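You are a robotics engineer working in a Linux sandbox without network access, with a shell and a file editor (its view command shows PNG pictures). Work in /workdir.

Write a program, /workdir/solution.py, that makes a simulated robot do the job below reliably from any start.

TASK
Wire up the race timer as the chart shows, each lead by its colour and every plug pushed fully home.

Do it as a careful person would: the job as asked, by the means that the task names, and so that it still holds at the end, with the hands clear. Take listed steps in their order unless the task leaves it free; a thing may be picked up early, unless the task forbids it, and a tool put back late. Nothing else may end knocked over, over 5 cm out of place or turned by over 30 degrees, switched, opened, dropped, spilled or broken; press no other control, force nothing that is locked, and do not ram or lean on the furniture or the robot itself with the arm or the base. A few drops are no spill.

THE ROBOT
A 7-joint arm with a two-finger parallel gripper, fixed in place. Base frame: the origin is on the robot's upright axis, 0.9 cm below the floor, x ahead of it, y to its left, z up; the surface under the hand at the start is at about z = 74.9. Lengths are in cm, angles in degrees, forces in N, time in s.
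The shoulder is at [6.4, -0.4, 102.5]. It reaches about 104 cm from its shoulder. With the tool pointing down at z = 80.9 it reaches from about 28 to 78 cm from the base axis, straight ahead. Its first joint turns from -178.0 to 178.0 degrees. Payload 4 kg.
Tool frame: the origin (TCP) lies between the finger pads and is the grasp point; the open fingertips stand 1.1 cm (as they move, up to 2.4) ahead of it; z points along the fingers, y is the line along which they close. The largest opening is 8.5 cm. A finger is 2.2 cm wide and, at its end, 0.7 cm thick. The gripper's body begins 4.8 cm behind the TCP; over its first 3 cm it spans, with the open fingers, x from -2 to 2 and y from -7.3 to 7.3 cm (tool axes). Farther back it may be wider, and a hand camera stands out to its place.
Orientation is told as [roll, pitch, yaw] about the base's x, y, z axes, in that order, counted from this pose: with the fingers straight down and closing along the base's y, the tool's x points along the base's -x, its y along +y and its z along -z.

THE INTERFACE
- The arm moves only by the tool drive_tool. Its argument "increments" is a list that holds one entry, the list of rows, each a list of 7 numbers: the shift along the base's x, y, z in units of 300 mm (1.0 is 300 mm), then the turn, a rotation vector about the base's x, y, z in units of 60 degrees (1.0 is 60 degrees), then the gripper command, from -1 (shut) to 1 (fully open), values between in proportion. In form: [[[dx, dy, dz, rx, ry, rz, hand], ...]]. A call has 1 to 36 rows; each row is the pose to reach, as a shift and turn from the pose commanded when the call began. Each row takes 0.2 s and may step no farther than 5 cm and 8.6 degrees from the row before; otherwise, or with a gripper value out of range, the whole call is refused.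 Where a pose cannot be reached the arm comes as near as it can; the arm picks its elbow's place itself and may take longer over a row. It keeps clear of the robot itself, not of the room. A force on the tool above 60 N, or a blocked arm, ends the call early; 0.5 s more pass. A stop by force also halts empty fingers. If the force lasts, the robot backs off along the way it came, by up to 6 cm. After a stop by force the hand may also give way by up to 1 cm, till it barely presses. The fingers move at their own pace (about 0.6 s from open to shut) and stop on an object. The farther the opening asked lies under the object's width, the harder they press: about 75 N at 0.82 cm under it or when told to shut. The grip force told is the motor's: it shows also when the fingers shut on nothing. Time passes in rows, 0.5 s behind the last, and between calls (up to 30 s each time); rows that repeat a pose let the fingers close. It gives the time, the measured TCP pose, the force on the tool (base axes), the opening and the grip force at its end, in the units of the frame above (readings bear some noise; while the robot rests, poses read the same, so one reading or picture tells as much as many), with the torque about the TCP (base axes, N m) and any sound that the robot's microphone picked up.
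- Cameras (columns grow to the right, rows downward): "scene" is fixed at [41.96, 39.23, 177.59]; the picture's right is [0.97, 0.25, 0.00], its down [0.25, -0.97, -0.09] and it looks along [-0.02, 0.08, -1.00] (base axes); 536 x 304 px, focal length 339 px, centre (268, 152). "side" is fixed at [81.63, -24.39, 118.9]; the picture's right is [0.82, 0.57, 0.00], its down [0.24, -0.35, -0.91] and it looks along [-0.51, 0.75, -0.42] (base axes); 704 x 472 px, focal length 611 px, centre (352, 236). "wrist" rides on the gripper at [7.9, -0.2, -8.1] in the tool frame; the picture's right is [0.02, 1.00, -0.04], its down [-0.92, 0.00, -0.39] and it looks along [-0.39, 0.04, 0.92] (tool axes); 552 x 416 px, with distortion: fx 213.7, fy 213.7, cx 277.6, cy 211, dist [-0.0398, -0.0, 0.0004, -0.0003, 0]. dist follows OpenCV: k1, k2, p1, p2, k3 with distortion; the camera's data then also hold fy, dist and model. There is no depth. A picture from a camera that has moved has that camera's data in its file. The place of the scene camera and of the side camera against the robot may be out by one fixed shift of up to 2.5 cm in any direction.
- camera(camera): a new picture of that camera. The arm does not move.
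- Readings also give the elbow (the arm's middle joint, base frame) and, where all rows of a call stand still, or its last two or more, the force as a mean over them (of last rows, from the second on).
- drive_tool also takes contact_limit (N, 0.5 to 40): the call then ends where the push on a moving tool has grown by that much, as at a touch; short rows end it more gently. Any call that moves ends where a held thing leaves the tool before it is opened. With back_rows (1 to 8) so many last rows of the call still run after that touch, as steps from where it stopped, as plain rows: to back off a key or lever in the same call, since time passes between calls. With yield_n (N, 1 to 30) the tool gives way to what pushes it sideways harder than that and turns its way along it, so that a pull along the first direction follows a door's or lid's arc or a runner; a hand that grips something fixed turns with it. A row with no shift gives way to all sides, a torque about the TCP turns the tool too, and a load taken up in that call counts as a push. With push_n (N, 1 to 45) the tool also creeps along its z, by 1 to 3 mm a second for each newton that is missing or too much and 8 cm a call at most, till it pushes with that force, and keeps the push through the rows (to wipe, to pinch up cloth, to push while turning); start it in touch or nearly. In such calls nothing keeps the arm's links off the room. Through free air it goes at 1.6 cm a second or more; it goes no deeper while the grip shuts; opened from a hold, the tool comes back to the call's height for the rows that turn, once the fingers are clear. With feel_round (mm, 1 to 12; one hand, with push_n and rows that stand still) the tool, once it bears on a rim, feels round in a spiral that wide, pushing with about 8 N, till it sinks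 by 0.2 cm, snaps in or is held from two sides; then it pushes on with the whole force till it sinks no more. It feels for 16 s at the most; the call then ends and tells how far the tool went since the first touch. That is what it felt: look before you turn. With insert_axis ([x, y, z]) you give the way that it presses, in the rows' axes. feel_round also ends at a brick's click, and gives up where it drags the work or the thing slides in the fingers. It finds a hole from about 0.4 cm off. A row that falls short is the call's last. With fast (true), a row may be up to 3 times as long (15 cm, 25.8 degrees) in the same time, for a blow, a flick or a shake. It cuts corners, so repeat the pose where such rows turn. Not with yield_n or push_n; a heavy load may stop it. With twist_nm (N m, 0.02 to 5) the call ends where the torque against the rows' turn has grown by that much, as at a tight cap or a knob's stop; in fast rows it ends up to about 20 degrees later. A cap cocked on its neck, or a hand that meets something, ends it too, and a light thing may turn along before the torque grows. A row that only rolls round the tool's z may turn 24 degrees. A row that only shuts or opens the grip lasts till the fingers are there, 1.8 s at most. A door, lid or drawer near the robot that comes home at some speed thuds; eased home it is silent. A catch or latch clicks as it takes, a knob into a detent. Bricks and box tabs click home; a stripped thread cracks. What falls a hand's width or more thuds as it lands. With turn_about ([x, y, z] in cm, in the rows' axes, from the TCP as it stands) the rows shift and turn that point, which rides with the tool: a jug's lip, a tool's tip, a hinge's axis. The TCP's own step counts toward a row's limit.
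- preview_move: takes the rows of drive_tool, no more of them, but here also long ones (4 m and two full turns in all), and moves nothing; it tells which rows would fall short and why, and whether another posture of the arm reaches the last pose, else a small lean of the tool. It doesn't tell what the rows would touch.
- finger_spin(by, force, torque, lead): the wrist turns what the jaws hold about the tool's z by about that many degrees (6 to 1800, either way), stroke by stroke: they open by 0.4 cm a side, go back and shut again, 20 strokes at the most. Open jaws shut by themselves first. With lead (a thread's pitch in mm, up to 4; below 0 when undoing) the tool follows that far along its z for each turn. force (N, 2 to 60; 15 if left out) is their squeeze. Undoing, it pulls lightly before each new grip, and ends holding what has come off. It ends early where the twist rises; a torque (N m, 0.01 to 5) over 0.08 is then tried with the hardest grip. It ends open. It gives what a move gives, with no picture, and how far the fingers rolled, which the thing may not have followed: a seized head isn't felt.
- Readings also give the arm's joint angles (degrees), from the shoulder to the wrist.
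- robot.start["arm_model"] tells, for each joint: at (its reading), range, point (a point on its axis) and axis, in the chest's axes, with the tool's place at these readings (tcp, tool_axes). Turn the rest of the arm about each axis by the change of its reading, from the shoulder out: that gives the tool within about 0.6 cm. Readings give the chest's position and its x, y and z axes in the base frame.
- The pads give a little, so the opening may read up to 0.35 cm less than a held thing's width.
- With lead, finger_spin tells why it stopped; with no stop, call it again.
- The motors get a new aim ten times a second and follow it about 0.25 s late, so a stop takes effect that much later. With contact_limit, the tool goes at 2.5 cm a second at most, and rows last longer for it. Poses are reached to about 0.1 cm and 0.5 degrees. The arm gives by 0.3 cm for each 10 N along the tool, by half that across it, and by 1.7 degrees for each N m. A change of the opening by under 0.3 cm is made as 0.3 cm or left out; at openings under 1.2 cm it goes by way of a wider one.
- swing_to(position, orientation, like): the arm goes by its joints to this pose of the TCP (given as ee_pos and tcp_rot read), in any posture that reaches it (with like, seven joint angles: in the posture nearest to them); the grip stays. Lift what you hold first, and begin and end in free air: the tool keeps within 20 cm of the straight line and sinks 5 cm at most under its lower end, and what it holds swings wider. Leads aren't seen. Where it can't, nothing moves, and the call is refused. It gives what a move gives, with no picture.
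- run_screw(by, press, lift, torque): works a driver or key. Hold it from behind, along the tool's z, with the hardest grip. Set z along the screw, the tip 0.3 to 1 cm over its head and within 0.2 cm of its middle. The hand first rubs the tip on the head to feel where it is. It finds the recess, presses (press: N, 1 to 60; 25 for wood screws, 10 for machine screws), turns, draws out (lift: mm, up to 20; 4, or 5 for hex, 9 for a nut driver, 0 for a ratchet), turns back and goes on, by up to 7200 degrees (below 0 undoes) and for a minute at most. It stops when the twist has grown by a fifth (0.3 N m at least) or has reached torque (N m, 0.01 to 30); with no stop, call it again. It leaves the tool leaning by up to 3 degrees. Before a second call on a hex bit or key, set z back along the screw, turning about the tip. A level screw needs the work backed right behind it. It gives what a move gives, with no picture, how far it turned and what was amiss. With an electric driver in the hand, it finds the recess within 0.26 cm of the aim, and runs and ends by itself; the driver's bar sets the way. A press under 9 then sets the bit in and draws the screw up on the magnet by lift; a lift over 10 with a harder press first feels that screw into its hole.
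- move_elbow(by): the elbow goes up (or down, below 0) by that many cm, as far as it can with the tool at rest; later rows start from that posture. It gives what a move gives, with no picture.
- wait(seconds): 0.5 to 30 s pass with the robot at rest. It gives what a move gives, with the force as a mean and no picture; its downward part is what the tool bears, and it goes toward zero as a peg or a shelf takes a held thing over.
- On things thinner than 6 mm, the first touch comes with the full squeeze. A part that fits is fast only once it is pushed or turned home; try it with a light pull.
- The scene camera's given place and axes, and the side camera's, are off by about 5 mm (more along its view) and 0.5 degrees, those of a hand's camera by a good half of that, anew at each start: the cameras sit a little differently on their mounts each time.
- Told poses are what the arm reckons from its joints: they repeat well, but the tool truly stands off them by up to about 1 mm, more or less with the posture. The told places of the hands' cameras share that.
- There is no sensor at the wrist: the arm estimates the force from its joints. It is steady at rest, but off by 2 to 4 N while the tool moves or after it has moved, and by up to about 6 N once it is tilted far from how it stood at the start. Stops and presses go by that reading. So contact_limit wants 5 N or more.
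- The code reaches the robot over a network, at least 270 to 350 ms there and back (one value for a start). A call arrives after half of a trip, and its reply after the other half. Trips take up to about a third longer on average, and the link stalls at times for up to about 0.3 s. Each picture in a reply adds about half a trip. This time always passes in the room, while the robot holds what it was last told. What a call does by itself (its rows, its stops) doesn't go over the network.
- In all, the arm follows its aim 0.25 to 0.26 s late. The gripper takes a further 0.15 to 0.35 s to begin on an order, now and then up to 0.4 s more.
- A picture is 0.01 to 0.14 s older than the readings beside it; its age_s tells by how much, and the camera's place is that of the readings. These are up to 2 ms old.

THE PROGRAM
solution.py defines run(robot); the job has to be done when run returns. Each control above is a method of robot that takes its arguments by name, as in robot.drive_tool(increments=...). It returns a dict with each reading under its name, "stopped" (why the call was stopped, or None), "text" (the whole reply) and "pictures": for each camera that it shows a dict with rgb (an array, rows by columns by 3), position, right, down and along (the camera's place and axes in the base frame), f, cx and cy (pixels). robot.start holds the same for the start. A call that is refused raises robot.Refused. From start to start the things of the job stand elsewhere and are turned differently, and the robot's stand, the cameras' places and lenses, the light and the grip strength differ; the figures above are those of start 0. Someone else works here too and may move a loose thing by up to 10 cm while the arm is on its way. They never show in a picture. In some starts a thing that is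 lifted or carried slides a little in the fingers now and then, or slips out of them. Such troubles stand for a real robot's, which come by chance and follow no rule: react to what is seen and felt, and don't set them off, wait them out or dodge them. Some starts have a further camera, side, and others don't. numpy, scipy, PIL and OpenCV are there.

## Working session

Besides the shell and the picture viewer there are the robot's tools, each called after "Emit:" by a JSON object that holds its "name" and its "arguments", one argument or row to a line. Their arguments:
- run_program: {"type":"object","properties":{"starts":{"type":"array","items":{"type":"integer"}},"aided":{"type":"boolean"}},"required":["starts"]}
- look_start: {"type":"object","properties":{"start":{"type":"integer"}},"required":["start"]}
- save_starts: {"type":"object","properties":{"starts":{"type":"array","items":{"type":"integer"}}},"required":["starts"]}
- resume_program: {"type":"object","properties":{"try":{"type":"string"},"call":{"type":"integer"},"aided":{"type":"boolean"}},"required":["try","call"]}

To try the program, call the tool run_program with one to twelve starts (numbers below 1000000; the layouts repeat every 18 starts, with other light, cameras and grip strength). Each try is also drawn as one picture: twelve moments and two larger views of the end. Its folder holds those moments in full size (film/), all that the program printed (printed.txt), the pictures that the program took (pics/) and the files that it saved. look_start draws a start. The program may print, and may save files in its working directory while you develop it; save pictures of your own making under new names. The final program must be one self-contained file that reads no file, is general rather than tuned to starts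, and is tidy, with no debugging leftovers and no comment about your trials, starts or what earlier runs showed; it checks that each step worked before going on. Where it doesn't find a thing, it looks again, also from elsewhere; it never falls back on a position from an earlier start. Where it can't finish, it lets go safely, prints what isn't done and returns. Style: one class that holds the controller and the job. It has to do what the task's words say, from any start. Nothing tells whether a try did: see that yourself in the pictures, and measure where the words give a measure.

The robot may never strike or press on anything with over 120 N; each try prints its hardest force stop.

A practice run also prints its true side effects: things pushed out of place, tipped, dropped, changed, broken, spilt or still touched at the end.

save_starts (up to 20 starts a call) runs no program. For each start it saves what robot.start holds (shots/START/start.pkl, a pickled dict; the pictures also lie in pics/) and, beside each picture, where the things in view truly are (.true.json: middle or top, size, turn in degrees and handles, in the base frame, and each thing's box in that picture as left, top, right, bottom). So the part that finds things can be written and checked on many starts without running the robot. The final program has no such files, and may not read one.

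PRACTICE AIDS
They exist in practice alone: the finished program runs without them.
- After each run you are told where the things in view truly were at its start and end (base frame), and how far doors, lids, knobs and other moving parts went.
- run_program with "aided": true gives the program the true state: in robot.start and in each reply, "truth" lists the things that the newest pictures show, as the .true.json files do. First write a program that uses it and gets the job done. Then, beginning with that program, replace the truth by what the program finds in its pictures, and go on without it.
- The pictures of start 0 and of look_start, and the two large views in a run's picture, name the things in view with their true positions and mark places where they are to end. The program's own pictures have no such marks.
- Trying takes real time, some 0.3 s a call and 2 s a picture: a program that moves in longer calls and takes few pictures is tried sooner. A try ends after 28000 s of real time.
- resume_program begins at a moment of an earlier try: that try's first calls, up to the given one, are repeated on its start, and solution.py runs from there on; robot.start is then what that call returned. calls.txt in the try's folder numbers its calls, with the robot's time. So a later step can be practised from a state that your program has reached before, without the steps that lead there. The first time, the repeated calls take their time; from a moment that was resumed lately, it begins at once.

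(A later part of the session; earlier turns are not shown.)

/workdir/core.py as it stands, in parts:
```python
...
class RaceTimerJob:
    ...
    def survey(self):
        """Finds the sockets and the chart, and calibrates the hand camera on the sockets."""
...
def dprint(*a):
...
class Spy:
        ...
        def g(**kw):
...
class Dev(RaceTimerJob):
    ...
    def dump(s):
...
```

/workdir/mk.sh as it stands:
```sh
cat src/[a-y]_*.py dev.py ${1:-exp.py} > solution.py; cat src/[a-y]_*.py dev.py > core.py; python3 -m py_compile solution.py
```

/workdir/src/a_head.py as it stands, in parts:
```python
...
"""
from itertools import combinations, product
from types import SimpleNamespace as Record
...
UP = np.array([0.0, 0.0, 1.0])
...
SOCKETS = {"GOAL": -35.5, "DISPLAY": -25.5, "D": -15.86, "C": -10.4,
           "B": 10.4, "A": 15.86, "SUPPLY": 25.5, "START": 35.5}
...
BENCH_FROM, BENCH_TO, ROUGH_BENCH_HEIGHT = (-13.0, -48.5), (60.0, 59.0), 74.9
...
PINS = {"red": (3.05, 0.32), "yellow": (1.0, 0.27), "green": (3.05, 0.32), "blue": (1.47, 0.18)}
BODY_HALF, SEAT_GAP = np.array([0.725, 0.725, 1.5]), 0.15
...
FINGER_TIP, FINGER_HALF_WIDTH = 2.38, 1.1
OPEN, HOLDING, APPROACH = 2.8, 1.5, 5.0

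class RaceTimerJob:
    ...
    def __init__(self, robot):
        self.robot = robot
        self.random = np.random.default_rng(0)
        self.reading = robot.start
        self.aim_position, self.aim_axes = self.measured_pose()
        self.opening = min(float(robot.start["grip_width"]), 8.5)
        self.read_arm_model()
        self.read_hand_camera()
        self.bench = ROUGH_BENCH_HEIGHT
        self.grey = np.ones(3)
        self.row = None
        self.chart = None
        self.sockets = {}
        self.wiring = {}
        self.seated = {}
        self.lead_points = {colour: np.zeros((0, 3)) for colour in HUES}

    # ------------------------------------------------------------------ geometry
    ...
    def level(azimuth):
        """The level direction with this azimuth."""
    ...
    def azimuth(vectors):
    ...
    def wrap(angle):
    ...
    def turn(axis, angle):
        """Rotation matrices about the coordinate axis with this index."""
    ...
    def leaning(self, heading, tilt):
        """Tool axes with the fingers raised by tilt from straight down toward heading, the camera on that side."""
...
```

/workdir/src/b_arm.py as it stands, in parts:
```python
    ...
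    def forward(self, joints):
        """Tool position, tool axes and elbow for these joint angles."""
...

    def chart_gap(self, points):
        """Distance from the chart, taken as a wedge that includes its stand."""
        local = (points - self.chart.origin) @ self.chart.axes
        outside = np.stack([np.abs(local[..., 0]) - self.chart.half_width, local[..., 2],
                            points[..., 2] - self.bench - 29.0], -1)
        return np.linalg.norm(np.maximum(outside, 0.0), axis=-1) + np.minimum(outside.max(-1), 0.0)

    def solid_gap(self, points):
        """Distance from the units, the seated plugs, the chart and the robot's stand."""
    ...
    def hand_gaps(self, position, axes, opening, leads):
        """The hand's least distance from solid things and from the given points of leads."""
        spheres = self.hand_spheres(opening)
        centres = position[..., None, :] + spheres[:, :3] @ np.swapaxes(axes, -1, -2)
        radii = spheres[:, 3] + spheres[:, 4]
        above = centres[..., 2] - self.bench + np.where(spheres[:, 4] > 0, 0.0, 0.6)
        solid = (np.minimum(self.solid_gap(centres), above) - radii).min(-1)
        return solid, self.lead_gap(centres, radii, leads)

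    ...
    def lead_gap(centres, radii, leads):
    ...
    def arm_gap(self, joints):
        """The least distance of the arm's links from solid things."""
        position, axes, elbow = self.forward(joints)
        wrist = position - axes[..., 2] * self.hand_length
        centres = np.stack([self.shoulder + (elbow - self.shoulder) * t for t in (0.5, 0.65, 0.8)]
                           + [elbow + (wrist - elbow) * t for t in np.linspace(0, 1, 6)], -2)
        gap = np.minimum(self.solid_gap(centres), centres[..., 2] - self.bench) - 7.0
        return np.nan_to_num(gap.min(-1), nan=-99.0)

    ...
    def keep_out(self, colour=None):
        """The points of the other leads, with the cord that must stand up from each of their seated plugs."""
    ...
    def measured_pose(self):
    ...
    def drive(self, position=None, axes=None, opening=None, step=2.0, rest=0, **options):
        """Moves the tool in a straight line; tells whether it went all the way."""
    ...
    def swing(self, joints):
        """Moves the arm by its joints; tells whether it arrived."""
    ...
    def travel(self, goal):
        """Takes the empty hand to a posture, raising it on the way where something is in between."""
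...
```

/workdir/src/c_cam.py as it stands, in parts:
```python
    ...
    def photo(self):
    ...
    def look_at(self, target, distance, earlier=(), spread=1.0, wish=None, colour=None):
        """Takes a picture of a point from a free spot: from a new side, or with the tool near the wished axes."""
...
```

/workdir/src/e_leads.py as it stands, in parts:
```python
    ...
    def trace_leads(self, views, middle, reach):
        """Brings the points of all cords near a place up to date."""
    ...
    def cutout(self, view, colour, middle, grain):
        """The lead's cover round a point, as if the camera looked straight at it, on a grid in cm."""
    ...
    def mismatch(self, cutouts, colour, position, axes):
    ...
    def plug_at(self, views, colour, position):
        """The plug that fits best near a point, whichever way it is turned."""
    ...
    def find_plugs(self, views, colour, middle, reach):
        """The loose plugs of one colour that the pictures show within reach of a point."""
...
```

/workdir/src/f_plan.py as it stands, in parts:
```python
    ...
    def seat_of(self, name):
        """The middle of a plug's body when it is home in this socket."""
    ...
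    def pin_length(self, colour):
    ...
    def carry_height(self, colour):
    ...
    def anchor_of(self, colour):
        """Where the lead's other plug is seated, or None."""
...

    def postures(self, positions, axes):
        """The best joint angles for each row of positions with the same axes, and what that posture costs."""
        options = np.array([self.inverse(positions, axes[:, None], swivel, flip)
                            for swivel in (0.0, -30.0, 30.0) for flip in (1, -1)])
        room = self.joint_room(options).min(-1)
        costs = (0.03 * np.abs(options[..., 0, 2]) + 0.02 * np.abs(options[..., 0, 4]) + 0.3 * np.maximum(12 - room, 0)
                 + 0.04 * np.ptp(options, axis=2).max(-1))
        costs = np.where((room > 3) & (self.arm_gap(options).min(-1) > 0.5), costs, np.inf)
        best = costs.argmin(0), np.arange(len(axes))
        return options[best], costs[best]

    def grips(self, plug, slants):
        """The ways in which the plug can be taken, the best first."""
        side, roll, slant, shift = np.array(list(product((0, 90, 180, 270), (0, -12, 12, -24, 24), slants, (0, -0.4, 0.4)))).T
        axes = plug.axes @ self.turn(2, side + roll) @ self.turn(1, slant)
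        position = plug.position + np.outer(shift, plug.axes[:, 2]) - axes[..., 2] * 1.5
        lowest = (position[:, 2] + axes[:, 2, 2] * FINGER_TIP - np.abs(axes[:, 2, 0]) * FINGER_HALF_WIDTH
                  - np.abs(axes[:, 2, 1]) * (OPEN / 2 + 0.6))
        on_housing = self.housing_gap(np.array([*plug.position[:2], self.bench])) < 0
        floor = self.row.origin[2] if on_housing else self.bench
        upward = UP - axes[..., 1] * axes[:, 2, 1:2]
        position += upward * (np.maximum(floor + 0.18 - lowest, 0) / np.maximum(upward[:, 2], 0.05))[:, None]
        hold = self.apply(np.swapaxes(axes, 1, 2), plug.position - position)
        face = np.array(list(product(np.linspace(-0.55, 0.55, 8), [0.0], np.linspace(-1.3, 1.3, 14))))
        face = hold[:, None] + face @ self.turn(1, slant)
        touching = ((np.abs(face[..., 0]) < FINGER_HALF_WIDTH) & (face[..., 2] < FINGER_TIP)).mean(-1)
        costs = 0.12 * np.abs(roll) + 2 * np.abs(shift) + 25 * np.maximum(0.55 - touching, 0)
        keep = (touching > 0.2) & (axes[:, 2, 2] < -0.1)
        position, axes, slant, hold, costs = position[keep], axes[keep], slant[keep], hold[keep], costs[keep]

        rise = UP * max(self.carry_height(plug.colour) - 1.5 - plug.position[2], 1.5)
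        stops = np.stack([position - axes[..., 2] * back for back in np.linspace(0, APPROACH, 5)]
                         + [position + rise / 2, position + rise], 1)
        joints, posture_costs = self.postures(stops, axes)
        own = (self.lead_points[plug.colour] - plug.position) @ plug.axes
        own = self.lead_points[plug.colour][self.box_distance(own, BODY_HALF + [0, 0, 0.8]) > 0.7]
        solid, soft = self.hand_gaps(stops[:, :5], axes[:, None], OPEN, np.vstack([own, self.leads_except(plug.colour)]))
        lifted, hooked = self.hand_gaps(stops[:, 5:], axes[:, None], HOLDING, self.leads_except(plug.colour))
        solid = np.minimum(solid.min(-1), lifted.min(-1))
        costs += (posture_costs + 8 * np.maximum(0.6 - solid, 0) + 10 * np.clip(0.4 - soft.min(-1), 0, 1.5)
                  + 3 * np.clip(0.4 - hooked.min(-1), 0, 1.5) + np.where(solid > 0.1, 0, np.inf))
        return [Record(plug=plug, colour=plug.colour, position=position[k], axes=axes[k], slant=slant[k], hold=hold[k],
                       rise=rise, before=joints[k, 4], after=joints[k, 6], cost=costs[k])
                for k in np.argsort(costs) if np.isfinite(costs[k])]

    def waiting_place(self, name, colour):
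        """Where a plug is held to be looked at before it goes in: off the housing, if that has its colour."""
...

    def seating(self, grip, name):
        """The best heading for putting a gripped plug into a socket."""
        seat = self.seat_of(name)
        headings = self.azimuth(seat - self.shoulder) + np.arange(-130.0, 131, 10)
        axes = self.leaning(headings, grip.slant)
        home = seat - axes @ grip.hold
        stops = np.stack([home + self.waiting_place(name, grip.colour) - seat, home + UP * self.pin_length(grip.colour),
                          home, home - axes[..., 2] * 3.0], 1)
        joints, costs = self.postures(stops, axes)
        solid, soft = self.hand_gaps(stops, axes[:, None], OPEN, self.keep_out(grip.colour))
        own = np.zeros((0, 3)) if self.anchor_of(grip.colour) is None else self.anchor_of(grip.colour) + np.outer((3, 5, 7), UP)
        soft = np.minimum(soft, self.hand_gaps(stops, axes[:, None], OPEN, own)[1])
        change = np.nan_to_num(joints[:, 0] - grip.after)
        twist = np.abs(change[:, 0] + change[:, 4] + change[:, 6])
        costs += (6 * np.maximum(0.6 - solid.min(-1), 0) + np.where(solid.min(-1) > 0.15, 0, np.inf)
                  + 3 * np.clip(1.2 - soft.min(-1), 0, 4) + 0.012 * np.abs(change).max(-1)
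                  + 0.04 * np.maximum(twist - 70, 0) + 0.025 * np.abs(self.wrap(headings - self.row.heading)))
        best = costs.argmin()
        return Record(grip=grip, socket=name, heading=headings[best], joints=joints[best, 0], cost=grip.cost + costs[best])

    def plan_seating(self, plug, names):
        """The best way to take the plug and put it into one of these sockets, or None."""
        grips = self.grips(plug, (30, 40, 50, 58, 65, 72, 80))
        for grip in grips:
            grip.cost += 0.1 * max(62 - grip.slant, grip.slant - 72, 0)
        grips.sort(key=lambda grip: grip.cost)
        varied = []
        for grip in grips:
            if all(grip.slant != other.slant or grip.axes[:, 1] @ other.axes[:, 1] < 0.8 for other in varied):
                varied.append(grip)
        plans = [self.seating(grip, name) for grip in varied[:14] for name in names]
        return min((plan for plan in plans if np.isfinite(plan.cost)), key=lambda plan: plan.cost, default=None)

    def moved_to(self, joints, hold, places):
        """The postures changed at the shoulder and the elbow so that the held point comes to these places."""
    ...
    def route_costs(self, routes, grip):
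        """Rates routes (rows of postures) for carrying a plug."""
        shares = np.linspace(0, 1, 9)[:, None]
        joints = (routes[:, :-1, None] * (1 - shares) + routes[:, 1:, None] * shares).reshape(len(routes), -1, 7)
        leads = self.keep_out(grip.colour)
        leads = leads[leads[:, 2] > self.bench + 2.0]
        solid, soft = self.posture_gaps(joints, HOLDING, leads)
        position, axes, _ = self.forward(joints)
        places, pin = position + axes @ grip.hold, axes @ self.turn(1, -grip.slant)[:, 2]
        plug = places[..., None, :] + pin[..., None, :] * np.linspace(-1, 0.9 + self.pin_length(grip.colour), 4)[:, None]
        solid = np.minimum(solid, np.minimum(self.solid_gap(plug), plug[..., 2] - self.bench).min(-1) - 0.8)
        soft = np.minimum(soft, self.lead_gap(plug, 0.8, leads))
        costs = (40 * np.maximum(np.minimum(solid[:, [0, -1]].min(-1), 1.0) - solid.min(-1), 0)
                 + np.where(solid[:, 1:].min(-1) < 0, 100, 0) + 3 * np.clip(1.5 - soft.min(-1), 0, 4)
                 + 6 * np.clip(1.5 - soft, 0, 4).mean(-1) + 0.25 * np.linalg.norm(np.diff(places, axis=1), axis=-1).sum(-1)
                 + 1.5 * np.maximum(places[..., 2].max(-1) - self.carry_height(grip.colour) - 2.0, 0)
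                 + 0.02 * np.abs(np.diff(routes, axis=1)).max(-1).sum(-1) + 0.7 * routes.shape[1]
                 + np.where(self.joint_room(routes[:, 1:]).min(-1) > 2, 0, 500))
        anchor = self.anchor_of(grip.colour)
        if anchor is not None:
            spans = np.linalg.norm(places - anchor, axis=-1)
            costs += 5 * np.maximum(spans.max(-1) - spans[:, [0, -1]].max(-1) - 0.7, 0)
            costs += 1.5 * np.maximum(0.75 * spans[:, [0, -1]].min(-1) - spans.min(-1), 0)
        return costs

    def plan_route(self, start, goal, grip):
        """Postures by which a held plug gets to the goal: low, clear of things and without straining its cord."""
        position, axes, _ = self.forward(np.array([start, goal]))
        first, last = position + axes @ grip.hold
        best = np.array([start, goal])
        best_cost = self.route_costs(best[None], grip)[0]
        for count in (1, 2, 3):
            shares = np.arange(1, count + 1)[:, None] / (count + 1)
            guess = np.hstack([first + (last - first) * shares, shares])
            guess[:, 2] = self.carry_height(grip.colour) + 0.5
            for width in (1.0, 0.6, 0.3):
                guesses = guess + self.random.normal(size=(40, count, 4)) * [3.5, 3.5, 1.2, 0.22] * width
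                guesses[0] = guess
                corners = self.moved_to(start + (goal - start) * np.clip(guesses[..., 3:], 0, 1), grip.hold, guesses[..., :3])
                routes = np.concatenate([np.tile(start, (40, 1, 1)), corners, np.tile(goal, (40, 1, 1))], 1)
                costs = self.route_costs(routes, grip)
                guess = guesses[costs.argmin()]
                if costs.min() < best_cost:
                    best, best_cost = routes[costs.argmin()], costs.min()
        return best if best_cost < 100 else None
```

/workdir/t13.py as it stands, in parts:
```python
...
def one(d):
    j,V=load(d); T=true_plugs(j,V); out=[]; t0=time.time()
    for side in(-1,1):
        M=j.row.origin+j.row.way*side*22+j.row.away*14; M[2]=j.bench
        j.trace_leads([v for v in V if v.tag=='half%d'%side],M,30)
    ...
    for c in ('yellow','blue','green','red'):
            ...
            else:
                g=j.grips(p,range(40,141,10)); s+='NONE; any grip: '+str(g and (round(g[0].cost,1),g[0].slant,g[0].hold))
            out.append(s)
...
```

```bash
cd /workdir && python3 - <<'E'
s=open('src/b_arm.py').read()
s=s.replace('''    def chart_gap(self''','''    def bench_gap(self, points):
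        """Distance from the bench; in front of its edge there is some room below."""
        above = points[..., 2] - self.bench
        if not self.row:
            return above
        before = BENCH_FROM[0] - 1.5 - (points - self.row.origin) @ self.row.away
        return np.minimum(np.hypot(above, np.maximum(before, 0.0)), above + np.clip(before, 0.0, 5.0))

    def chart_gap(self''')
s=s.replace("above = centres[..., 2] - self.bench + np.where","above = self.bench_gap(centres) + np.where")
s=s.replace("np.minimum(self.solid_gap(centres), centres[..., 2] - self.bench) - 7.0","np.minimum(self.solid_gap(centres), self.bench_gap(centres)) - 7.0")
open('src/b_arm.py','w').write(s)
s=open('src/f_plan.py').read()
s=s.replace('''        rise = UP * max(self.carry_height(plug.colour) - 1.5 - plug.position[2], 1.5)
        stops = np.stack([position - axes[..., 2] * back for back in np.linspace(0, APPROACH, 5)]
                         + [position + rise / 2, position + rise], 1)
''','''        stops = np.stack([position - axes[..., 2] * back for back in np.linspace(0, APPROACH, 5)]
                         + [position + UP * LIFT], 1)
''').replace("rise=rise, before=joints[k, 4], after=joints[k, 6]","opening=opening, before=joints[k, 4], after=joints[k, 5]")
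s=s.replace("def grips(self, plug, slants):","def grips(self, plug, slants, opening, shifts=(0, -0.4, 0.4)):").replace("slants, (0, -0.4, 0.4))))","slants, shifts)))")
s=s.replace("(OPEN / 2 + 0.6)","(opening / 2 + 0.6)").replace("stops[:, :5], axes[:, None], OPEN,","stops[:, :5], axes[:, None], opening,")
s=s.replace("25 * np.maximum(0.55 - touching, 0)","25 * np.maximum(0.55 - touching, 0) + 2 * (OPEN - opening)")
s=s.replace("grips = self.grips(plug, (30, 40, 50, 58, 65, 72, 80))","grips = [grip for opening in (OPEN, NARROW) for grip in self.grips(plug, (30, 40, 50, 58, 65, 72, 78, 83, 88), opening)]")
s=s.replace("0.1 * max(62 - grip.slant, grip.slant - 72, 0)","max(0.1 * (62 - grip.slant), 0.1 * (grip.slant - 72), 0.3 * (grip.slant - 78), 0)")
s=s.replace('''        twist = np.abs(change[:, 0] + change[:, 4] + change[:, 6])
''','''        twist = np.abs(self.twist(grip.after, joints[:, 0]))
        askew = np.abs(self.wrap(headings - self.row.heading))
''').replace("0.025 * np.abs(self.wrap(headings - self.row.heading)))","0.025 * askew + 0.1 * np.maximum(askew - 65, 0))")
s=s.replace('''    def seating(self''','''    def twist(self, start, goals):
        """How far the jaws turn about the upright on the way from one posture to each of the others."""
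        joints = start + np.nan_to_num(goals - start) * np.linspace(0, 1, 8)[:, None, None]
        return self.wrap(np.diff(self.azimuth(self.forward(joints)[1][..., 1]), axis=0)).sum(0)

    def seating(self''')
a=s.index('    def plan_route')
s=s[:a]+'''    def plan_route(self, start, goal, grip):
        """Postures by which a held plug gets to the goal: low, clear of things and without straining its cord."""
        position, axes, _ = self.forward(np.array([start, goal]))
        first, last = np.c_[position + axes @ grip.hold, [0.0, 1.0]]
        legs = int(np.clip(max(np.abs(goal - start)[:6].max() / 32, np.linalg.norm(last - first) / 6) + 1, 2, 7))
        t = np.linspace(0, 1, legs + 1)[:, None]
        blend = np.hstack([(1 - t) ** 3, 3 * t * (1 - t) ** 2, 3 * t * t * (1 - t), t ** 3])
        guide = np.linspace(first, last, 4)
        guide[1:3, 2] = self.carry_height(grip.colour) + 1.0
        for width in (1.0, 1.0, 0.7, 0.5, 0.3):
            guides = np.tile(guide, (40, 1, 1))
            guides[1:, 1:3] += self.random.normal(size=(39, 2, 4)) * [5.0, 5.0, 2.5, 0.3] * width
            curves = blend @ guides
            routes = self.moved_to(start + (goal - start) * np.clip(curves[..., 3:], 0, 1), grip.hold, curves[..., :3])
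            costs = self.route_costs(routes, grip)
            guide = guides[costs.argmin()]
        return routes[costs.argmin()] if costs.min() < 100 else None

    def plan_laying(self, plug):
        """The best way to take a plug and lay it where it can be taken well for plugging in, or None."""
        grips = [grip for opening in (OPEN, NARROW)
                 for grip in self.grips(plug, np.r_[50:136:10, -130:-49:10], opening, (0, -0.5, -1.0, 0.5))]
        if not grips:
            return None
        grip = min(grips, key=lambda grip: grip.cost + 0.01 * abs(grip.before[6]))
        count, uniform = 1500, self.random.uniform
        along = (plug.position - self.row.origin) @ self.row.way
        spots = np.c_[uniform(8, 22, count), np.clip(along + uniform(-24, 24, count), -42, 50), np.zeros(count)]
        places = self.row.origin + spots @ self.row.axes.T
        places[:, 2] = self.bench + BODY_HALF[0] * self.row.size
        lying = self.turn(2, uniform(-180, 180, count)) @ self.turn(1, 90.0)
        axes = lying @ self.turn(2, 0.0 if grip.slant > 0 else 180.0) @ self.turn(1, grip.slant)
        down = places - axes @ grip.hold
        lowest = down[0, 2] + axes[0, 2, 2] * FINGER_TIP - abs(axes[0, 2, 0]) * FINGER_HALF_WIDTH
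        down[:, 2] += max(0.1, self.bench + 0.2 - lowest)
        joints, costs = self.postures(np.stack([down + UP * LIFT, down, down - axes[..., 2] * 3], 1), axes)
        again = lying @ self.turn(1, 72.0)
        retake = places - again[..., 2] * 2.2
        outward = self.level(self.azimuth(places - self.shoulder)) * 2.5
        costs += self.postures(np.stack([retake, retake + outward - again[..., 2] * APPROACH], 1), again)[1]
        others = self.keep_out(plug.colour)
        for position, tool in ((down, axes), (retake, again)):
            solid, soft = self.hand_gaps(position, tool, OPEN, others)
            costs += np.where(solid > 0.3, 0, np.inf) + 4 * np.clip(1.5 - soft, 0, 3)
        ends = places[:, None] + lying[:, None, :, 2] * np.linspace(-5, 1.5 + self.pin_length(plug.colour), 7)[:, None]
        costs += (4 * np.clip(1.0 - self.lead_gap(ends, 0.8, others), 0, 3) + 5 * np.maximum(3.0 - self.solid_gap(ends).min(-1), 0)
                  + 0.25 * np.linalg.norm(places - plug.position, axis=-1) + 0.04 * np.abs(self.twist(grip.after, joints[:, 0])))
        anchor = self.anchor_of(plug.colour)
        if anchor is not None:
            span = max(np.linalg.norm(plug.position - anchor), self.span_of(plug.colour))
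            costs += 3 * np.maximum(np.linalg.norm(places - anchor, axis=-1) - span, 0)
        best = costs.argmin()
        if np.isinf(costs[best]):
            return None
        return Record(grip=grip, socket=None, joints=joints[best, 0], place=places[best], cost=grip.cost + costs[best])

'''
s=s.replace('''    def postures(self''','''    def span_of(self, colour):
        return np.linalg.norm(np.subtract(*(self.sockets[name] for name in self.wiring[colour])))

    def postures(self''')
s=s.replace("shares = np.linspace(0, 1, 9)[:, None]","shares = np.linspace(0, 1, 6)[:, None]").replace(" + 0.7 * routes.shape[1]","")
open('src/f_plan.py','w').write(s)
s=open('src/a_head.py').read()
s=s.replace("OPEN, HOLDING, APPROACH = 2.8, 1.5, 5.0","OPEN, NARROW, HOLDING = 2.8, 2.1, 1.5\nAPPROACH, LIFT = 4.0, 3.0")
open('src/a_head.py','w').write(s)
s=open('t13.py').read()
s=s.replace("g=j.grips(p,range(40,141,10)); s+='NONE; any grip: '+str(g and (round(g[0].cost,1),g[0].slant,g[0].hold))","g=j.plan_laying(p); s+='NONE; lay: '+(g and 'cost %.1f/%.1f slant %d %s from %s to %s twist %.0f  %.1f'%(g.grip.cost,g.cost,g.grip.slant,g.grip.hold,(p.position-j.row.origin)@j.row.axes,(g.place-j.row.origin)@j.row.axes,j.twist(g.grip.after,g.joints[None])[0],time.time()-t1) or 'NO')")
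open('t13.py','w').write(s)
E
sh mk.sh; export OMP_NUM_THREADS=1 OPENBLAS_NUM_THREADS=1; time python3 t13.py 18 > o.txt; grep -c NONE o.txt; grep "NONE\|None" o.txt | cut -c1-150; grep -o "slant [0-9]* head" o.txt | sort | uniq -c; sed -n 1,9p o.txt; grep -E "head +-?([7-9][0-9]|1[0-9][0-9]) " o.txt
```

```text
28
  green  START   r69 pin -14 rs65 NONE; lay: cost 3.3/8.5 slant 90 [ 0.   -0.    2.25] from [ 9.01 30.39 -3.43] to [ 9.08 32.34 -3.43] twist -91  0.6
  green  START   r72 pin -46 rs60 NONE; lay: cost 3.3/7.2 slant 90 [0.   0.   2.27] from [16.62 33.46 -3.34] to [14.29 32.44 -3.34] twist -57  0.5
  yellow SUPPLY  r71 pin  -0 rs59 NONE; lay: cost 0.2/6.0 slant 100 [-0.1   0.    2.04] from [14.4  26.81 -3.25] to [12.39 27.12 -3.25] twist -101  0.
  green  START   r83 pin -95 rs66 NONE; lay: cost 11.0/15.8 slant -90 [ 0.   -0.    2.56] from [20.58 37.5  -3.25] to [11.97 26.89 -3.25] twist -5  0.
  blue   DISPLAY r60 pin  21 rs53 NONE; lay: NO
  green  START   r71 pin -19 rs60 NONE; lay: cost 1.3/6.5 slant 90 [0.   0.   1.85] from [15.54 31.37 -3.39] to [12.   27.98 -3.39] twist -73  0.5
  yellow SUPPLY  r76 pin -14 rs62 NONE; lay: cost 0.2/6.9 slant 100 [-0.09 -0.    2.03] from [17.97 24.48 -3.33] to [ 9.71 19.07 -3.33] twist -73  0.6
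  green  START   r80 pin  -6 rs69 NONE; lay: cost 1.3/10.7 slant 110 [-0.23  0.    2.14] from [13.72 36.6  -3.33] to [ 9.48 21.42 -3.33] twist -102  0
  green  START   r66 pin -27 rs54 NONE; lay: cost 0.2/3.4 slant 90 [0.   0.   1.83] from [19.21 30.35 -3.46] to [12.46 25.56 -3.46] twist 3  0.5
  blue   DISPLAY r66 pin -12 rs55 NONE; lay: cost 0.2/4.5 slant 90 [0.   0.   1.83] from [ 11.52 -27.74  -3.45] to [ 12.09 -27.45  -3.45] twist -75  0
  green  B       r73 pin -14 rs52 NONE; lay: cost 0.2/6.1 slant 100 [-0.09 -0.    2.  ] from [21.59  5.97 -3.45] to [12.32  6.71 -3.45] twist -55  0.6
  green  START   r70 pin  20 rs64 NONE; lay: cost 0.2/6.4 slant 90 [0.   0.   1.83] from [11.71 29.37 -3.45] to [12.69 20.69 -3.45] twist 75  0.5
  blue   DISPLAY r65 pin   7 rs59 NONE; lay: cost 0.2/5.1 slant 90 [0.   0.   1.88] from [  7.2  -25.36  -3.22] to [  8.5  -22.88  -3.22] twist 78  0.
  blue   D       r67 pin   5 rs54 NONE; lay: cost 0.2/5.1 slant 90 [0.   0.   1.88] from [ 11.53 -19.57  -3.22] to [  9.41 -21.83  -3.22] twist 78  0.
  green  B       r68 pin   7 rs52 NONE; lay: cost 0.2/4.8 slant 90 [0.   0.   1.88] from [16.37  4.71 -3.22] to [15.36  3.82 -3.22] twist 80  0.5
  red    GOAL    r79 pin  22 rs64 NONE; lay: cost 1.9/10.5 slant 110 [-0.24 -0.    2.16] from [ 15.75 -38.43  -3.22] to [ 12.03 -24.75  -3.22] twist 8
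  green  START   r74 pin -39 rs60 NONE; lay: cost 1.8/8.2 slant 100 [-0.09  0.    2.02] from [19.03 33.96 -3.38] to [13.35 31.07 -3.38] twist -51  0.5
  red    GOAL    r69 pin  -8 rs54 NONE; lay: cost 0.2/5.0 slant 90 [0.   0.   1.85] from [ 16.59 -36.82  -3.38] to [ 14.78 -36.37  -3.38] twist -81  0
  yellow SUPPLY  r62 pin -11 rs55 NONE; lay: cost 0.2/4.0 slant 90 [0.   0.   1.86] from [ 9.73 16.65 -3.33] to [10.06 19.43 -3.33] twist -49  0.5
  green  START   r79 pin -48 rs60 NONE; lay: cost 3.9/10.6 slant 110 [-0.23 -0.    2.14] from [18.99 41.11 -3.33] to [11.92 31.25 -3.33] twist -54  0.
  red    GOAL    r77 pin  29 rs62 NONE; lay: cost 1.5/7.9 slant 110 [-0.23 -0.    2.14] from [ 18.53 -33.9   -3.33] to [  9.6  -29.65  -3.33] twist 57
  green  START   r72 pin -24 rs65 NONE; lay: cost 0.3/5.2 slant 100 [-0.09  0.    2.03] from [16.8  27.72 -3.32] to [14.03 27.66 -3.32] twist -70  0.5
  green  START   r65 pin -13 rs55 NONE; lay: cost 5.3/9.6 slant 90 [ 0.   -0.    2.26] from [ 8.02 41.51 -3.36] to [ 9.3  41.71 -3.36] twist -70  0.5
  green  START   r74 pin -15 rs57 NONE; lay: cost 0.2/5.7 slant 100 [-0.09 -0.    2.03] from [29.48 29.16 -3.31] to [14.87 20.7  -3.31] twist -3  0.5
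  yellow SUPPLY  r68 pin -14 rs58 NONE; lay: cost 0.2/4.9 slant 90 [0.   0.   1.87] from [ 9.68 29.91 -3.27] to [10.85 28.97 -3.27] twist -79  0.5
  green  START   r70 pin -13 rs65 NONE; lay: cost 0.2/5.6 slant 90 [0.   0.   1.87] from [ 8.73 34.65 -3.27] to [ 9.89 33.27 -3.27] twist -98  0.5
  green  B       r68 pin -21 rs50 NONE; lay: cost 0.2/4.2 slant 90 [0.   0.   1.85] from [20.14  9.84 -3.38] to [17.72  8.98 -3.38] twist -58  0.5
  green  START   r82 pin -46 rs66 NONE; lay: cost 17.9/25.3 slant 90 [0.5  0.   2.53] from [21.41 36.25 -3.38] to [14.05 21.43 -3.38] twist -57  0.6
     10 slant 65 head
     23 slant 72 head
     52 slant 78 head
     31 slant 83 head
runs/007_start0 trace 2.7 {'red': (368, 2), 'yellow': (350, 16), 'green': (484, 60), 'blue': (286, 5)}
  yellow A       r66 pin  -4 rs54 cost 8.9/14.3 slant 83 head   44 hold [-0.34 -0.    2.01] q [  46   72    0  135   47 -102   19] route (7, 9.6)  0.1 0.3
  yellow SUPPLY  r67 pin  -8 rs59 cost 2.5/8.2 slant 83 head   53 hold [ 0.06 -0.    1.96] q [ 58  70   0 128  42 -96  12] route (7, 9.0)  0.1 0.3
  blue   DISPLAY r67 pin  45 rs52 cost 8.9/14.4 slant 72 head    9 hold [ 0.32 -0.    2.49] q [  2  58   0 126  53 -74   3] route (7, 6.6)  0.1 0.3
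  blue   D       r58 pin  57 rs50 cost 0.9/6.5 slant 72 head   29 hold [ 0.2 -0.   2.1] q [ -2  58   0 127  77 -73   5] route (6, 7.0)  0.1 0.3
  green  B       r65 pin -40 rs52 cost 1.0/7.4 slant 78 head   49 hold [0.11 0.   2.03] q [ 32  62   0 133  62 -85  14] route (7, 8.4)  0.1 0.3
  green  START   r69 pin -14 rs65 NONE; lay: cost 3.3/8.5 slant 90 [ 0.   -0.    2.25] from [ 9.01 30.39 -3.43] to [ 9.08 32.34 -3.43] twist -91  0.6
  red    GOAL    r67 pin  27 rs57 cost 2.2/6.8 slant 83 head    0 hold [0.06 0.   1.96] q [ -4  65   0 118  51 -85   2] route (7, 6.8)  0.1 0.3
  red    C       r62 pin  -4 rs49 cost 0.9/7.7 slant 78 head   25 hold [0.11 0.   2.03] q [  5  63   0 137  65 -86  19] route (7, 9.1)  0.1 0.3
  yellow SUPPLY  r58 pin -85 rs47 cost 2.2/12.8 slant 65 head   76 hold [ 0.3  -0.    2.15] q [ 33  54   0 131  76 -66   6] route (6, 7.7)  0.1 0.2
  green  B       r58 pin  23 rs35 cost 6.4/21.4 slant 83 head  125 hold [ 0.06 -0.    2.  ] q [-37  78 -30  77 -20  96 144] route (6, 9.2)  0.1 0.3
  yellow A       r67 pin -13 rs51 cost 1.8/18.1 slant 83 head  126 hold [ 0.06 -0.    1.98] q [ 39  79   0  64 -59 103 149] route (4, 7.9)  0.1 0.1
  green  B       r63 pin -11 rs48 cost 0.9/18.2 slant 78 head  131 hold [ 0.12 -0.    2.06] q [ 23  80 -30  61 -28  95 134] route (5, 8.8)  0.1 0.2
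  yellow A       r51 pin -45 rs42 cost 2.5/13.0 slant 65 head   82 hold [0.31 0.   2.16] q [ 20  52   0 130  95 -65   3] route (6, 7.8)  0.1 0.2
  yellow SUPPLY  r64 pin -83 rs48 cost 4.2/15.6 slant 65 head   83 hold [0.31 0.   2.16] q [ 38  53   0 131  77 -66   4] route (6, 8.4)  0.1 0.2
  green  B       r58 pin  44 rs39 cost 2.5/12.4 slant 65 head   76 hold [0.31 0.   2.16] q [ 10  49   0 134  99 -65   3] route (6, 9.6)  0.1 0.3
real	0m56.685s
user	1m47.950s
sys	0m1.652s
```

```bash
cd /workdir && python3 - <<'E'
s=open('src/f_plan.py').read()
a=s.index('    def seating(self'); b=s.index('    def plan_seating')
s=s[:a]+'''    def headings_at(self, name, colour, slant, hold):
        """The headings with which the hand might put a plug into a socket, with their postures and costs."""
        seat, anchor = self.seat_of(name), self.anchor_of(colour)
        headings = self.azimuth(seat - self.shoulder) + np.arange(-130.0, 131, 5)
        axes = self.leaning(headings, slant)
        home = seat - axes @ hold
        stops = np.stack([home + self.waiting_place(name, colour) - seat, home + UP * self.pin_length(colour),
                          home, home - axes[..., 2] * 3.0], 1)
        joints, costs = self.postures(stops, axes)
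        cords = [self.keep_out(colour)] + ([] if anchor is None else [anchor + np.outer((3, 5, 7), UP)])
        solid, soft = (gaps.min(-1) for gaps in self.hand_gaps(stops, axes[:, None], OPEN, np.vstack(cords)))
        askew = np.abs(self.wrap(headings - self.row.heading))
        costs += (6 * np.maximum(0.6 - solid, 0) + np.where(solid > 0.15, 0, np.inf) + 3 * np.clip(1.2 - soft, 0, 4)
                  + 0.025 * askew + 0.1 * np.maximum(askew - 65, 0))
        return headings, joints[:, 0], costs

    def plan_order(self):
        """The order of the sockets that leaves the hand most room; a lead that spans another comes after it."""
        colour_of = {name: colour for colour, names in self.wiring.items() for name in names}
        spans = {colour: sorted(SOCKETS[name] for name in names) for colour, names in self.wiring.items()}

        @cache
        def cost(name, done):
            self.seated = {other: colour_of[other] for other in done}
            return np.mean([min(self.headings_at(name, colour_of[name], slant, UP * 2.0)[2].min(), 25.0)
                            for slant in (58, 65, 72, 78)])

        orders = [sum(pairs, ()) for colours in permutations(self.wiring)
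                  if not any(spans[a][0] < spans[b][0] and spans[b][1] < spans[a][1] for a, b in combinations(colours, 2))
                  for pairs in product(*(permutations(self.wiring[colour]) for colour in colours))]
        best = min(orders, key=lambda order: sum(cost(name, frozenset(order[:k])) for k, name in enumerate(order)))
        self.seated = {}
        return {colour_of[first]: (first, second) for first, second in zip(best[::2], best[1::2])}

    def seating(self, grip, name):
        """The best heading for putting a gripped plug into a socket."""
        headings, joints, costs = self.headings_at(name, grip.colour, grip.slant, grip.hold)
        costs += (0.012 * np.abs(np.nan_to_num(joints - grip.after)).max(-1)
                  + 0.04 * np.maximum(np.abs(self.twist(grip.after, joints)) - 70, 0))
        best = costs.argmin()
        return Record(grip=grip, socket=name, heading=headings[best], joints=joints[best], cost=grip.cost + costs[best])

'''+s[b:]
s=s.replace('''    def plan_seating(self, plug, names):
        """The best way to take the plug and put it into one of these sockets, or None."""''','''    def plan_seating(self, plug, name):
        """The best way to take the plug and put it into this socket, or None."""''').replace("for grip in varied[:14] for name in names]","for grip in varied[:16]]")
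open('src/f_plan.py','w').write(s)
s=open('src/a_head.py').read()
s=s.replace("from itertools import combinations, product","from functools import cache\nfrom itertools import combinations, permutations, product")
open('src/a_head.py','w').write(s)
s=open('src/e_leads.py').read()
s+='''    def fit_held(self, view, grip):
        """Measures how the plug sits between the jaws; gives its hold, its slant and the flaw of that fit."""
        position, axes = view.tool
        layer = self.layer(view, grip.colour)
        eye, ways = (view.position - position) @ axes, self.pixel_rays @ view.axes.T @ axes
        to_jaw = (np.sign(ways[..., 1]) * view.opening / 2 - eye[1]) / np.where(ways[..., 1] == 0, 1e-9, ways[..., 1])
        layer.clear = np.full_like(layer.clear, 999.0)

        def pose(x):
            return position + np.stack([x[..., 0], x[..., 1], x[..., 2]], -1) @ axes.T, axes @ self.turn(1, -x[..., 3])

        expected = np.r_[grip.hold, grip.slant]
        cutouts = [self.cutout(view, grip.colour, pose(expected)[0], 0.2)]
        steps = np.arange(-1.2, 1.3, 0.4)
        guesses = expected + np.array(list(product(steps, [0], steps, range(-45, 46, 9))))
        costs = (self.mismatch(cutouts, grip.colour, *pose(guesses)) ** 2).sum(-1)
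        cutouts = [self.cutout(view, grip.colour, pose(expected)[0], 0.06)]
        fit = min((least_squares(lambda x: np.r_[self.mismatch(cutouts, grip.colour, *pose(x)), (x - expected) * [0.05, 0.5, 0.05, 0.002]],
                                 guess, x_scale=[1, 1, 1, 30], max_nfev=20, ftol=1e-4)
                   for guess in (expected, guesses[costs.argmin()])), key=lambda fit: fit.cost)
        return fit.x[:3], fit.x[3], self.flaw(cutouts, grip.colour, *pose(fit.x))

'''
open('src/e_leads.py','w').write(s)
E
cat > src/g_job.py <<'E'
    # ------------------------------------------------------------------ handling a plug

    def holding(self):
        return 1.0 < self.reading["grip_width"] < 1.85

    def open_sockets(self, colour):
        return [name for name in self.wiring[colour] if name not in self.seated]

    def locate(self, colour):
        """Looks for the lead's loose plugs, from more and more places until they are all found."""
        wanted, anchor = len(self.open_sockets(colour)), self.anchor_of(colour)
        middle = np.mean([self.sockets[name] for name in self.wiring[colour]], 0) + self.row.away * 13
        if anchor is not None and self.span_of(colour) < 15:
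            middle = anchor + self.row.away * 8
        middle[2] = self.bench + 1.0
        views, plugs = [], []
        for aside, beyond, turned, tilt in SEARCH_VIEWS:
            target = middle + self.row.way * aside + self.row.away * beyond
            wish = self.leaning(self.row.heading + turned / 2, tilt) @ self.turn(0, turned / 2)
            views.append(self.look_at(target, 27, spread=0.3, wish=wish))
            if len(views) >= 3:
                plugs = self.find_plugs(views, colour, middle, 34)[:wanted]
                if len(plugs) == wanted or (plugs and len(views) >= 5):
                    break
        self.trace_leads(views, middle, 30)
        return plugs, views

    def inspect(self, plug, views):
        """Measures a plug anew from close by; gives None if it isn't there."""
        close = []
        for _ in range(1 if plug.flat else 2):
            close.append(self.look_at(plug.position, 18, views[-2:] + close, spread=0.5, colour=plug.colour))
        plug = self.plug_at(views + close, plug.colour, plug.position)
        self.trace_leads(views + close, plug.position, 12)
        return plug if plug.flaw < 0.3 else None

    def plan_for(self, plug, name):
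        """Plugs in directly where that is easy; otherwise lays the plug better first."""
        plans = [self.plan_seating(plug, name)]
        if plans[0] is None or plans[0].cost > 16:
            plans.append(self.plan_laying(plug))
            if plans[1]:
                plans[1].cost += 10 + 10 * self.layings[name]
        return min(filter(None, plans), key=lambda plan: plan.cost, default=None)

    def take(self, grip):
        """Grips the plug and lifts it; tells whether it is in the hand."""
        plug = grip.plug
        if not self.travel(grip.before):
            return False
        view = self.photo()
        self.drive(opening=grip.opening)
        self.drive(grip.position, grip.axes, step=0.5, contact_limit=8)
        self.drive(opening=0.0)
        if self.holding():
            self.photo()
            self.drive(self.aim_position + UP * LIFT, step=1.0)
        if not self.holding():
            self.let_go()
        return self.holding()

    def let_go(self):
        """Opens the jaws and draws them back."""
        self.drive(opening=OPEN)
        self.drive(self.aim_position - self.aim_axes[:, 2] * 3.0, step=1.0)

    def carry(self, grip, goal):
        """Takes the held plug to a posture; tells whether it got there."""
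        route = self.plan_route(self.joints(), goal, grip)
        return route is not None and all(self.swing(joints) and self.holding() for joints in route[1:])

    def lay_down(self, plan):
        self.drive(self.aim_position - UP * LIFT, step=0.5, contact_limit=8)
        self.let_go()

    def plug_in(self, plan):
        """Puts the held plug into its socket and pushes it home; tells whether it took."""
        grip, name = plan.grip, plan.socket
        pin = self.pin_length(grip.colour)
        hold, slant, flaw = self.fit_held(self.photo(), grip)
        axes = self.leaning(plan.heading, grip.slant)
        home = self.seat_of(name) - axes @ grip.hold
        self.drive(home + UP * (pin + 1.0), axes, step=1.0)
        self.note(name, home, 'hover')
        self.drive(home - UP * 0.3, axes, step=0.25, contact_limit=8)
        snapped = "snap" in str(self.reading.get("heard"))
        self.note(name, home, 'down')
        if not snapped and self.measured_pose()[0][2] - home[2] > pin - 0.6:
            self.drive(rest=5, push_n=25, feel_round=5, insert_axis=[0, 0, -1])
            snapped = "snap" in str(self.reading.get("heard"))
            self.note(name, home, 'feel')
        self.drive(np.array([*self.aim_position[:2], home[2] - 0.9]), step=0.15, contact_limit=15 if snapped else 35)
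        snapped |= "snap" in str(self.reading.get("heard"))
        self.note(name, home, 'push')
        self.let_go()
        self.note(name, home, 'free')
        return snapped

    def serve(self, colour):
        """One attempt to get the lead's next plug in, or at least to where it can be taken better."""
        name = self.open_sockets(colour)[0]
        plugs, views = self.locate(colour)
        if not plugs:
            return
        other = next(self.sockets[socket] for socket in self.wiring[colour] if socket != name)
        plug = self.inspect(max(plugs, key=lambda plug: plug.position @ (self.sockets[name] - other)), views)
        plan = plug and self.plan_for(plug, name)
        if not plan or not self.take(plan.grip):
            return
        if not self.carry(plan.grip, plan.joints):
            self.let_go()
        elif plan.socket is None:
            self.layings[name] += 1
            self.lay_down(plan)
        elif self.plug_in(plan):
            self.seated[name] = colour

    # ------------------------------------------------------------------ the job

    def run(self):
        self.drive(opening=OPEN)
        if not self.survey():
            print("Not done: the timer's sockets or the chart were not found, so nothing is wired.")
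            return
        self.wiring = self.plan_order()
        for colour in self.wiring:
            for _ in range(5):
                if self.open_sockets(colour):
                    self.serve(colour)
        print("DONE", self.seated)
E
python3 - <<'E'
s=open('/workdir/src/a_head.py').read()
s=s.replace("APPROACH, LIFT = 4.0, 3.0\n","""APPROACH, LIFT = 4.0, 3.0

# Where the hand camera looks for a lead: along the row, beyond it, from which side and how much from the front.
SEARCH_VIEWS = [(0, 0, -50, 25), (0, 0, 0, 42), (0, 0, 50, 20), (14, 0, 20, 25), (-14, 0, -20, 25), (0, -9, 0, 5),
                (16, 6, 50, 40), (-16, 6, -50, 40), (8, -10, -40, 15), (-8, -10, 40, 15)]
""")
s=s.replace("        self.seated = {}\n","        self.seated = {}\n        self.layings = dict.fromkeys(SOCKETS, 0)\n")
open('/workdir/src/a_head.py','w').write(s)
E
cat > exp.py <<'E'
class Exp(Dev):
    def true(s,colour):
        out=[]
        for t in s.robot.truth or []:
            if t['name']==colour+' plug': out.append(t)
        return out
    def nearest(s,colour,p):
        T=s.true(colour)
        return min(T,key=lambda t:np.linalg.norm(np.array(t['centre'])-p)) if T else None
    def desc(s,p):
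        if p is None: return 'None'
        c=p.position+p.axes[:,2]*(PINS[p.colour][0]-0.9)/2*s.row.size; t=s.nearest(p.colour,c)
        return '%s %s az%.0f tilt%.0f flat=%d flaw %.2f'%(p.colour,(p.position-s.row.origin)@s.row.axes,s.wrap(s.azimuth(p.axes[:,2])-s.row.heading),np.degrees(np.arccos(-p.axes[2,2])),p.flat,p.flaw)+(' err %s truetilt %s'%(c-t['centre'],t.get('tilt')) if t else '')
    def locate(s,colour):
        s.tag='loc '+colour; P,V=super().locate(colour); dprint('LOCATE',len(V),*['\n     '+s.desc(p) for p in P]); return P,V
    def inspect(s,*a):
        s.tag='insp'; p=super().inspect(*a); dprint('INSPECT',s.desc(p)); s.log[-1]['plug']=p; return p
    def take(s,g):
        s.tag='take'; n=len(s.log); r=super().take(g); dprint('TAKE',r)
        for l in s.log[n:]: l['grip']=Record(**vars(g))
        return r
    def plan_for(s,plug,name):
        p=super().plan_for(plug,name)
        dprint('PLAN',name,p and 'socket %s cost %.1f/%.1f slant %d hold %s open %.1f toolz %s head %.0f'%(p.socket,p.grip.cost,p.cost,p.grip.slant,p.grip.hold,p.grip.opening,p.grip.axes[:,2]@s.row.axes,s.wrap(getattr(p,'heading',np.nan)-s.row.heading))); return p
    def plan_route(s,a,b,g):
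        r=super().plan_route(a,b,g); dprint('ROUTE',None if r is None else (len(r),s.route_costs(r[None],g))); return r
    def plan_order(s):
        o=super().plan_order(); dprint('ORDER',o); return o
    def fit_held(s,view,grip):
        r=super().fit_held(view,grip); s.log[-1]['grip']=Record(**vars(grip)); s.log[-1]['tag']='held'; dprint('HELD',grip.hold,grip.slant,'->',r); return r
    def plug_in(s,plan):
        s.tag='in'; s.cur=plan; r=super().plug_in(plan); print(plan.socket,r,'t',s.robot.t); return r
    def note(s,name,home,what):
        dz=s.measured_pose()[0]-home; s.tag=what; s.photo(); c=s.cur.grip.colour; t=s.nearest(c,s.seat_of(name))
        dprint('NOTE',what,name,'tool-home',dz,'true body bottom - ring',t and np.array(t['centre'])-s.sockets[name]+UP*((PINS[c][0]-0.9)/2-1.5)*s.row.size,t and t.get('tilt'))
def run(robot):
    j=Exp(robot)
    try: j.run()
    finally: j.dump()
E
sh mk.sh
```

```text
(no output)
```

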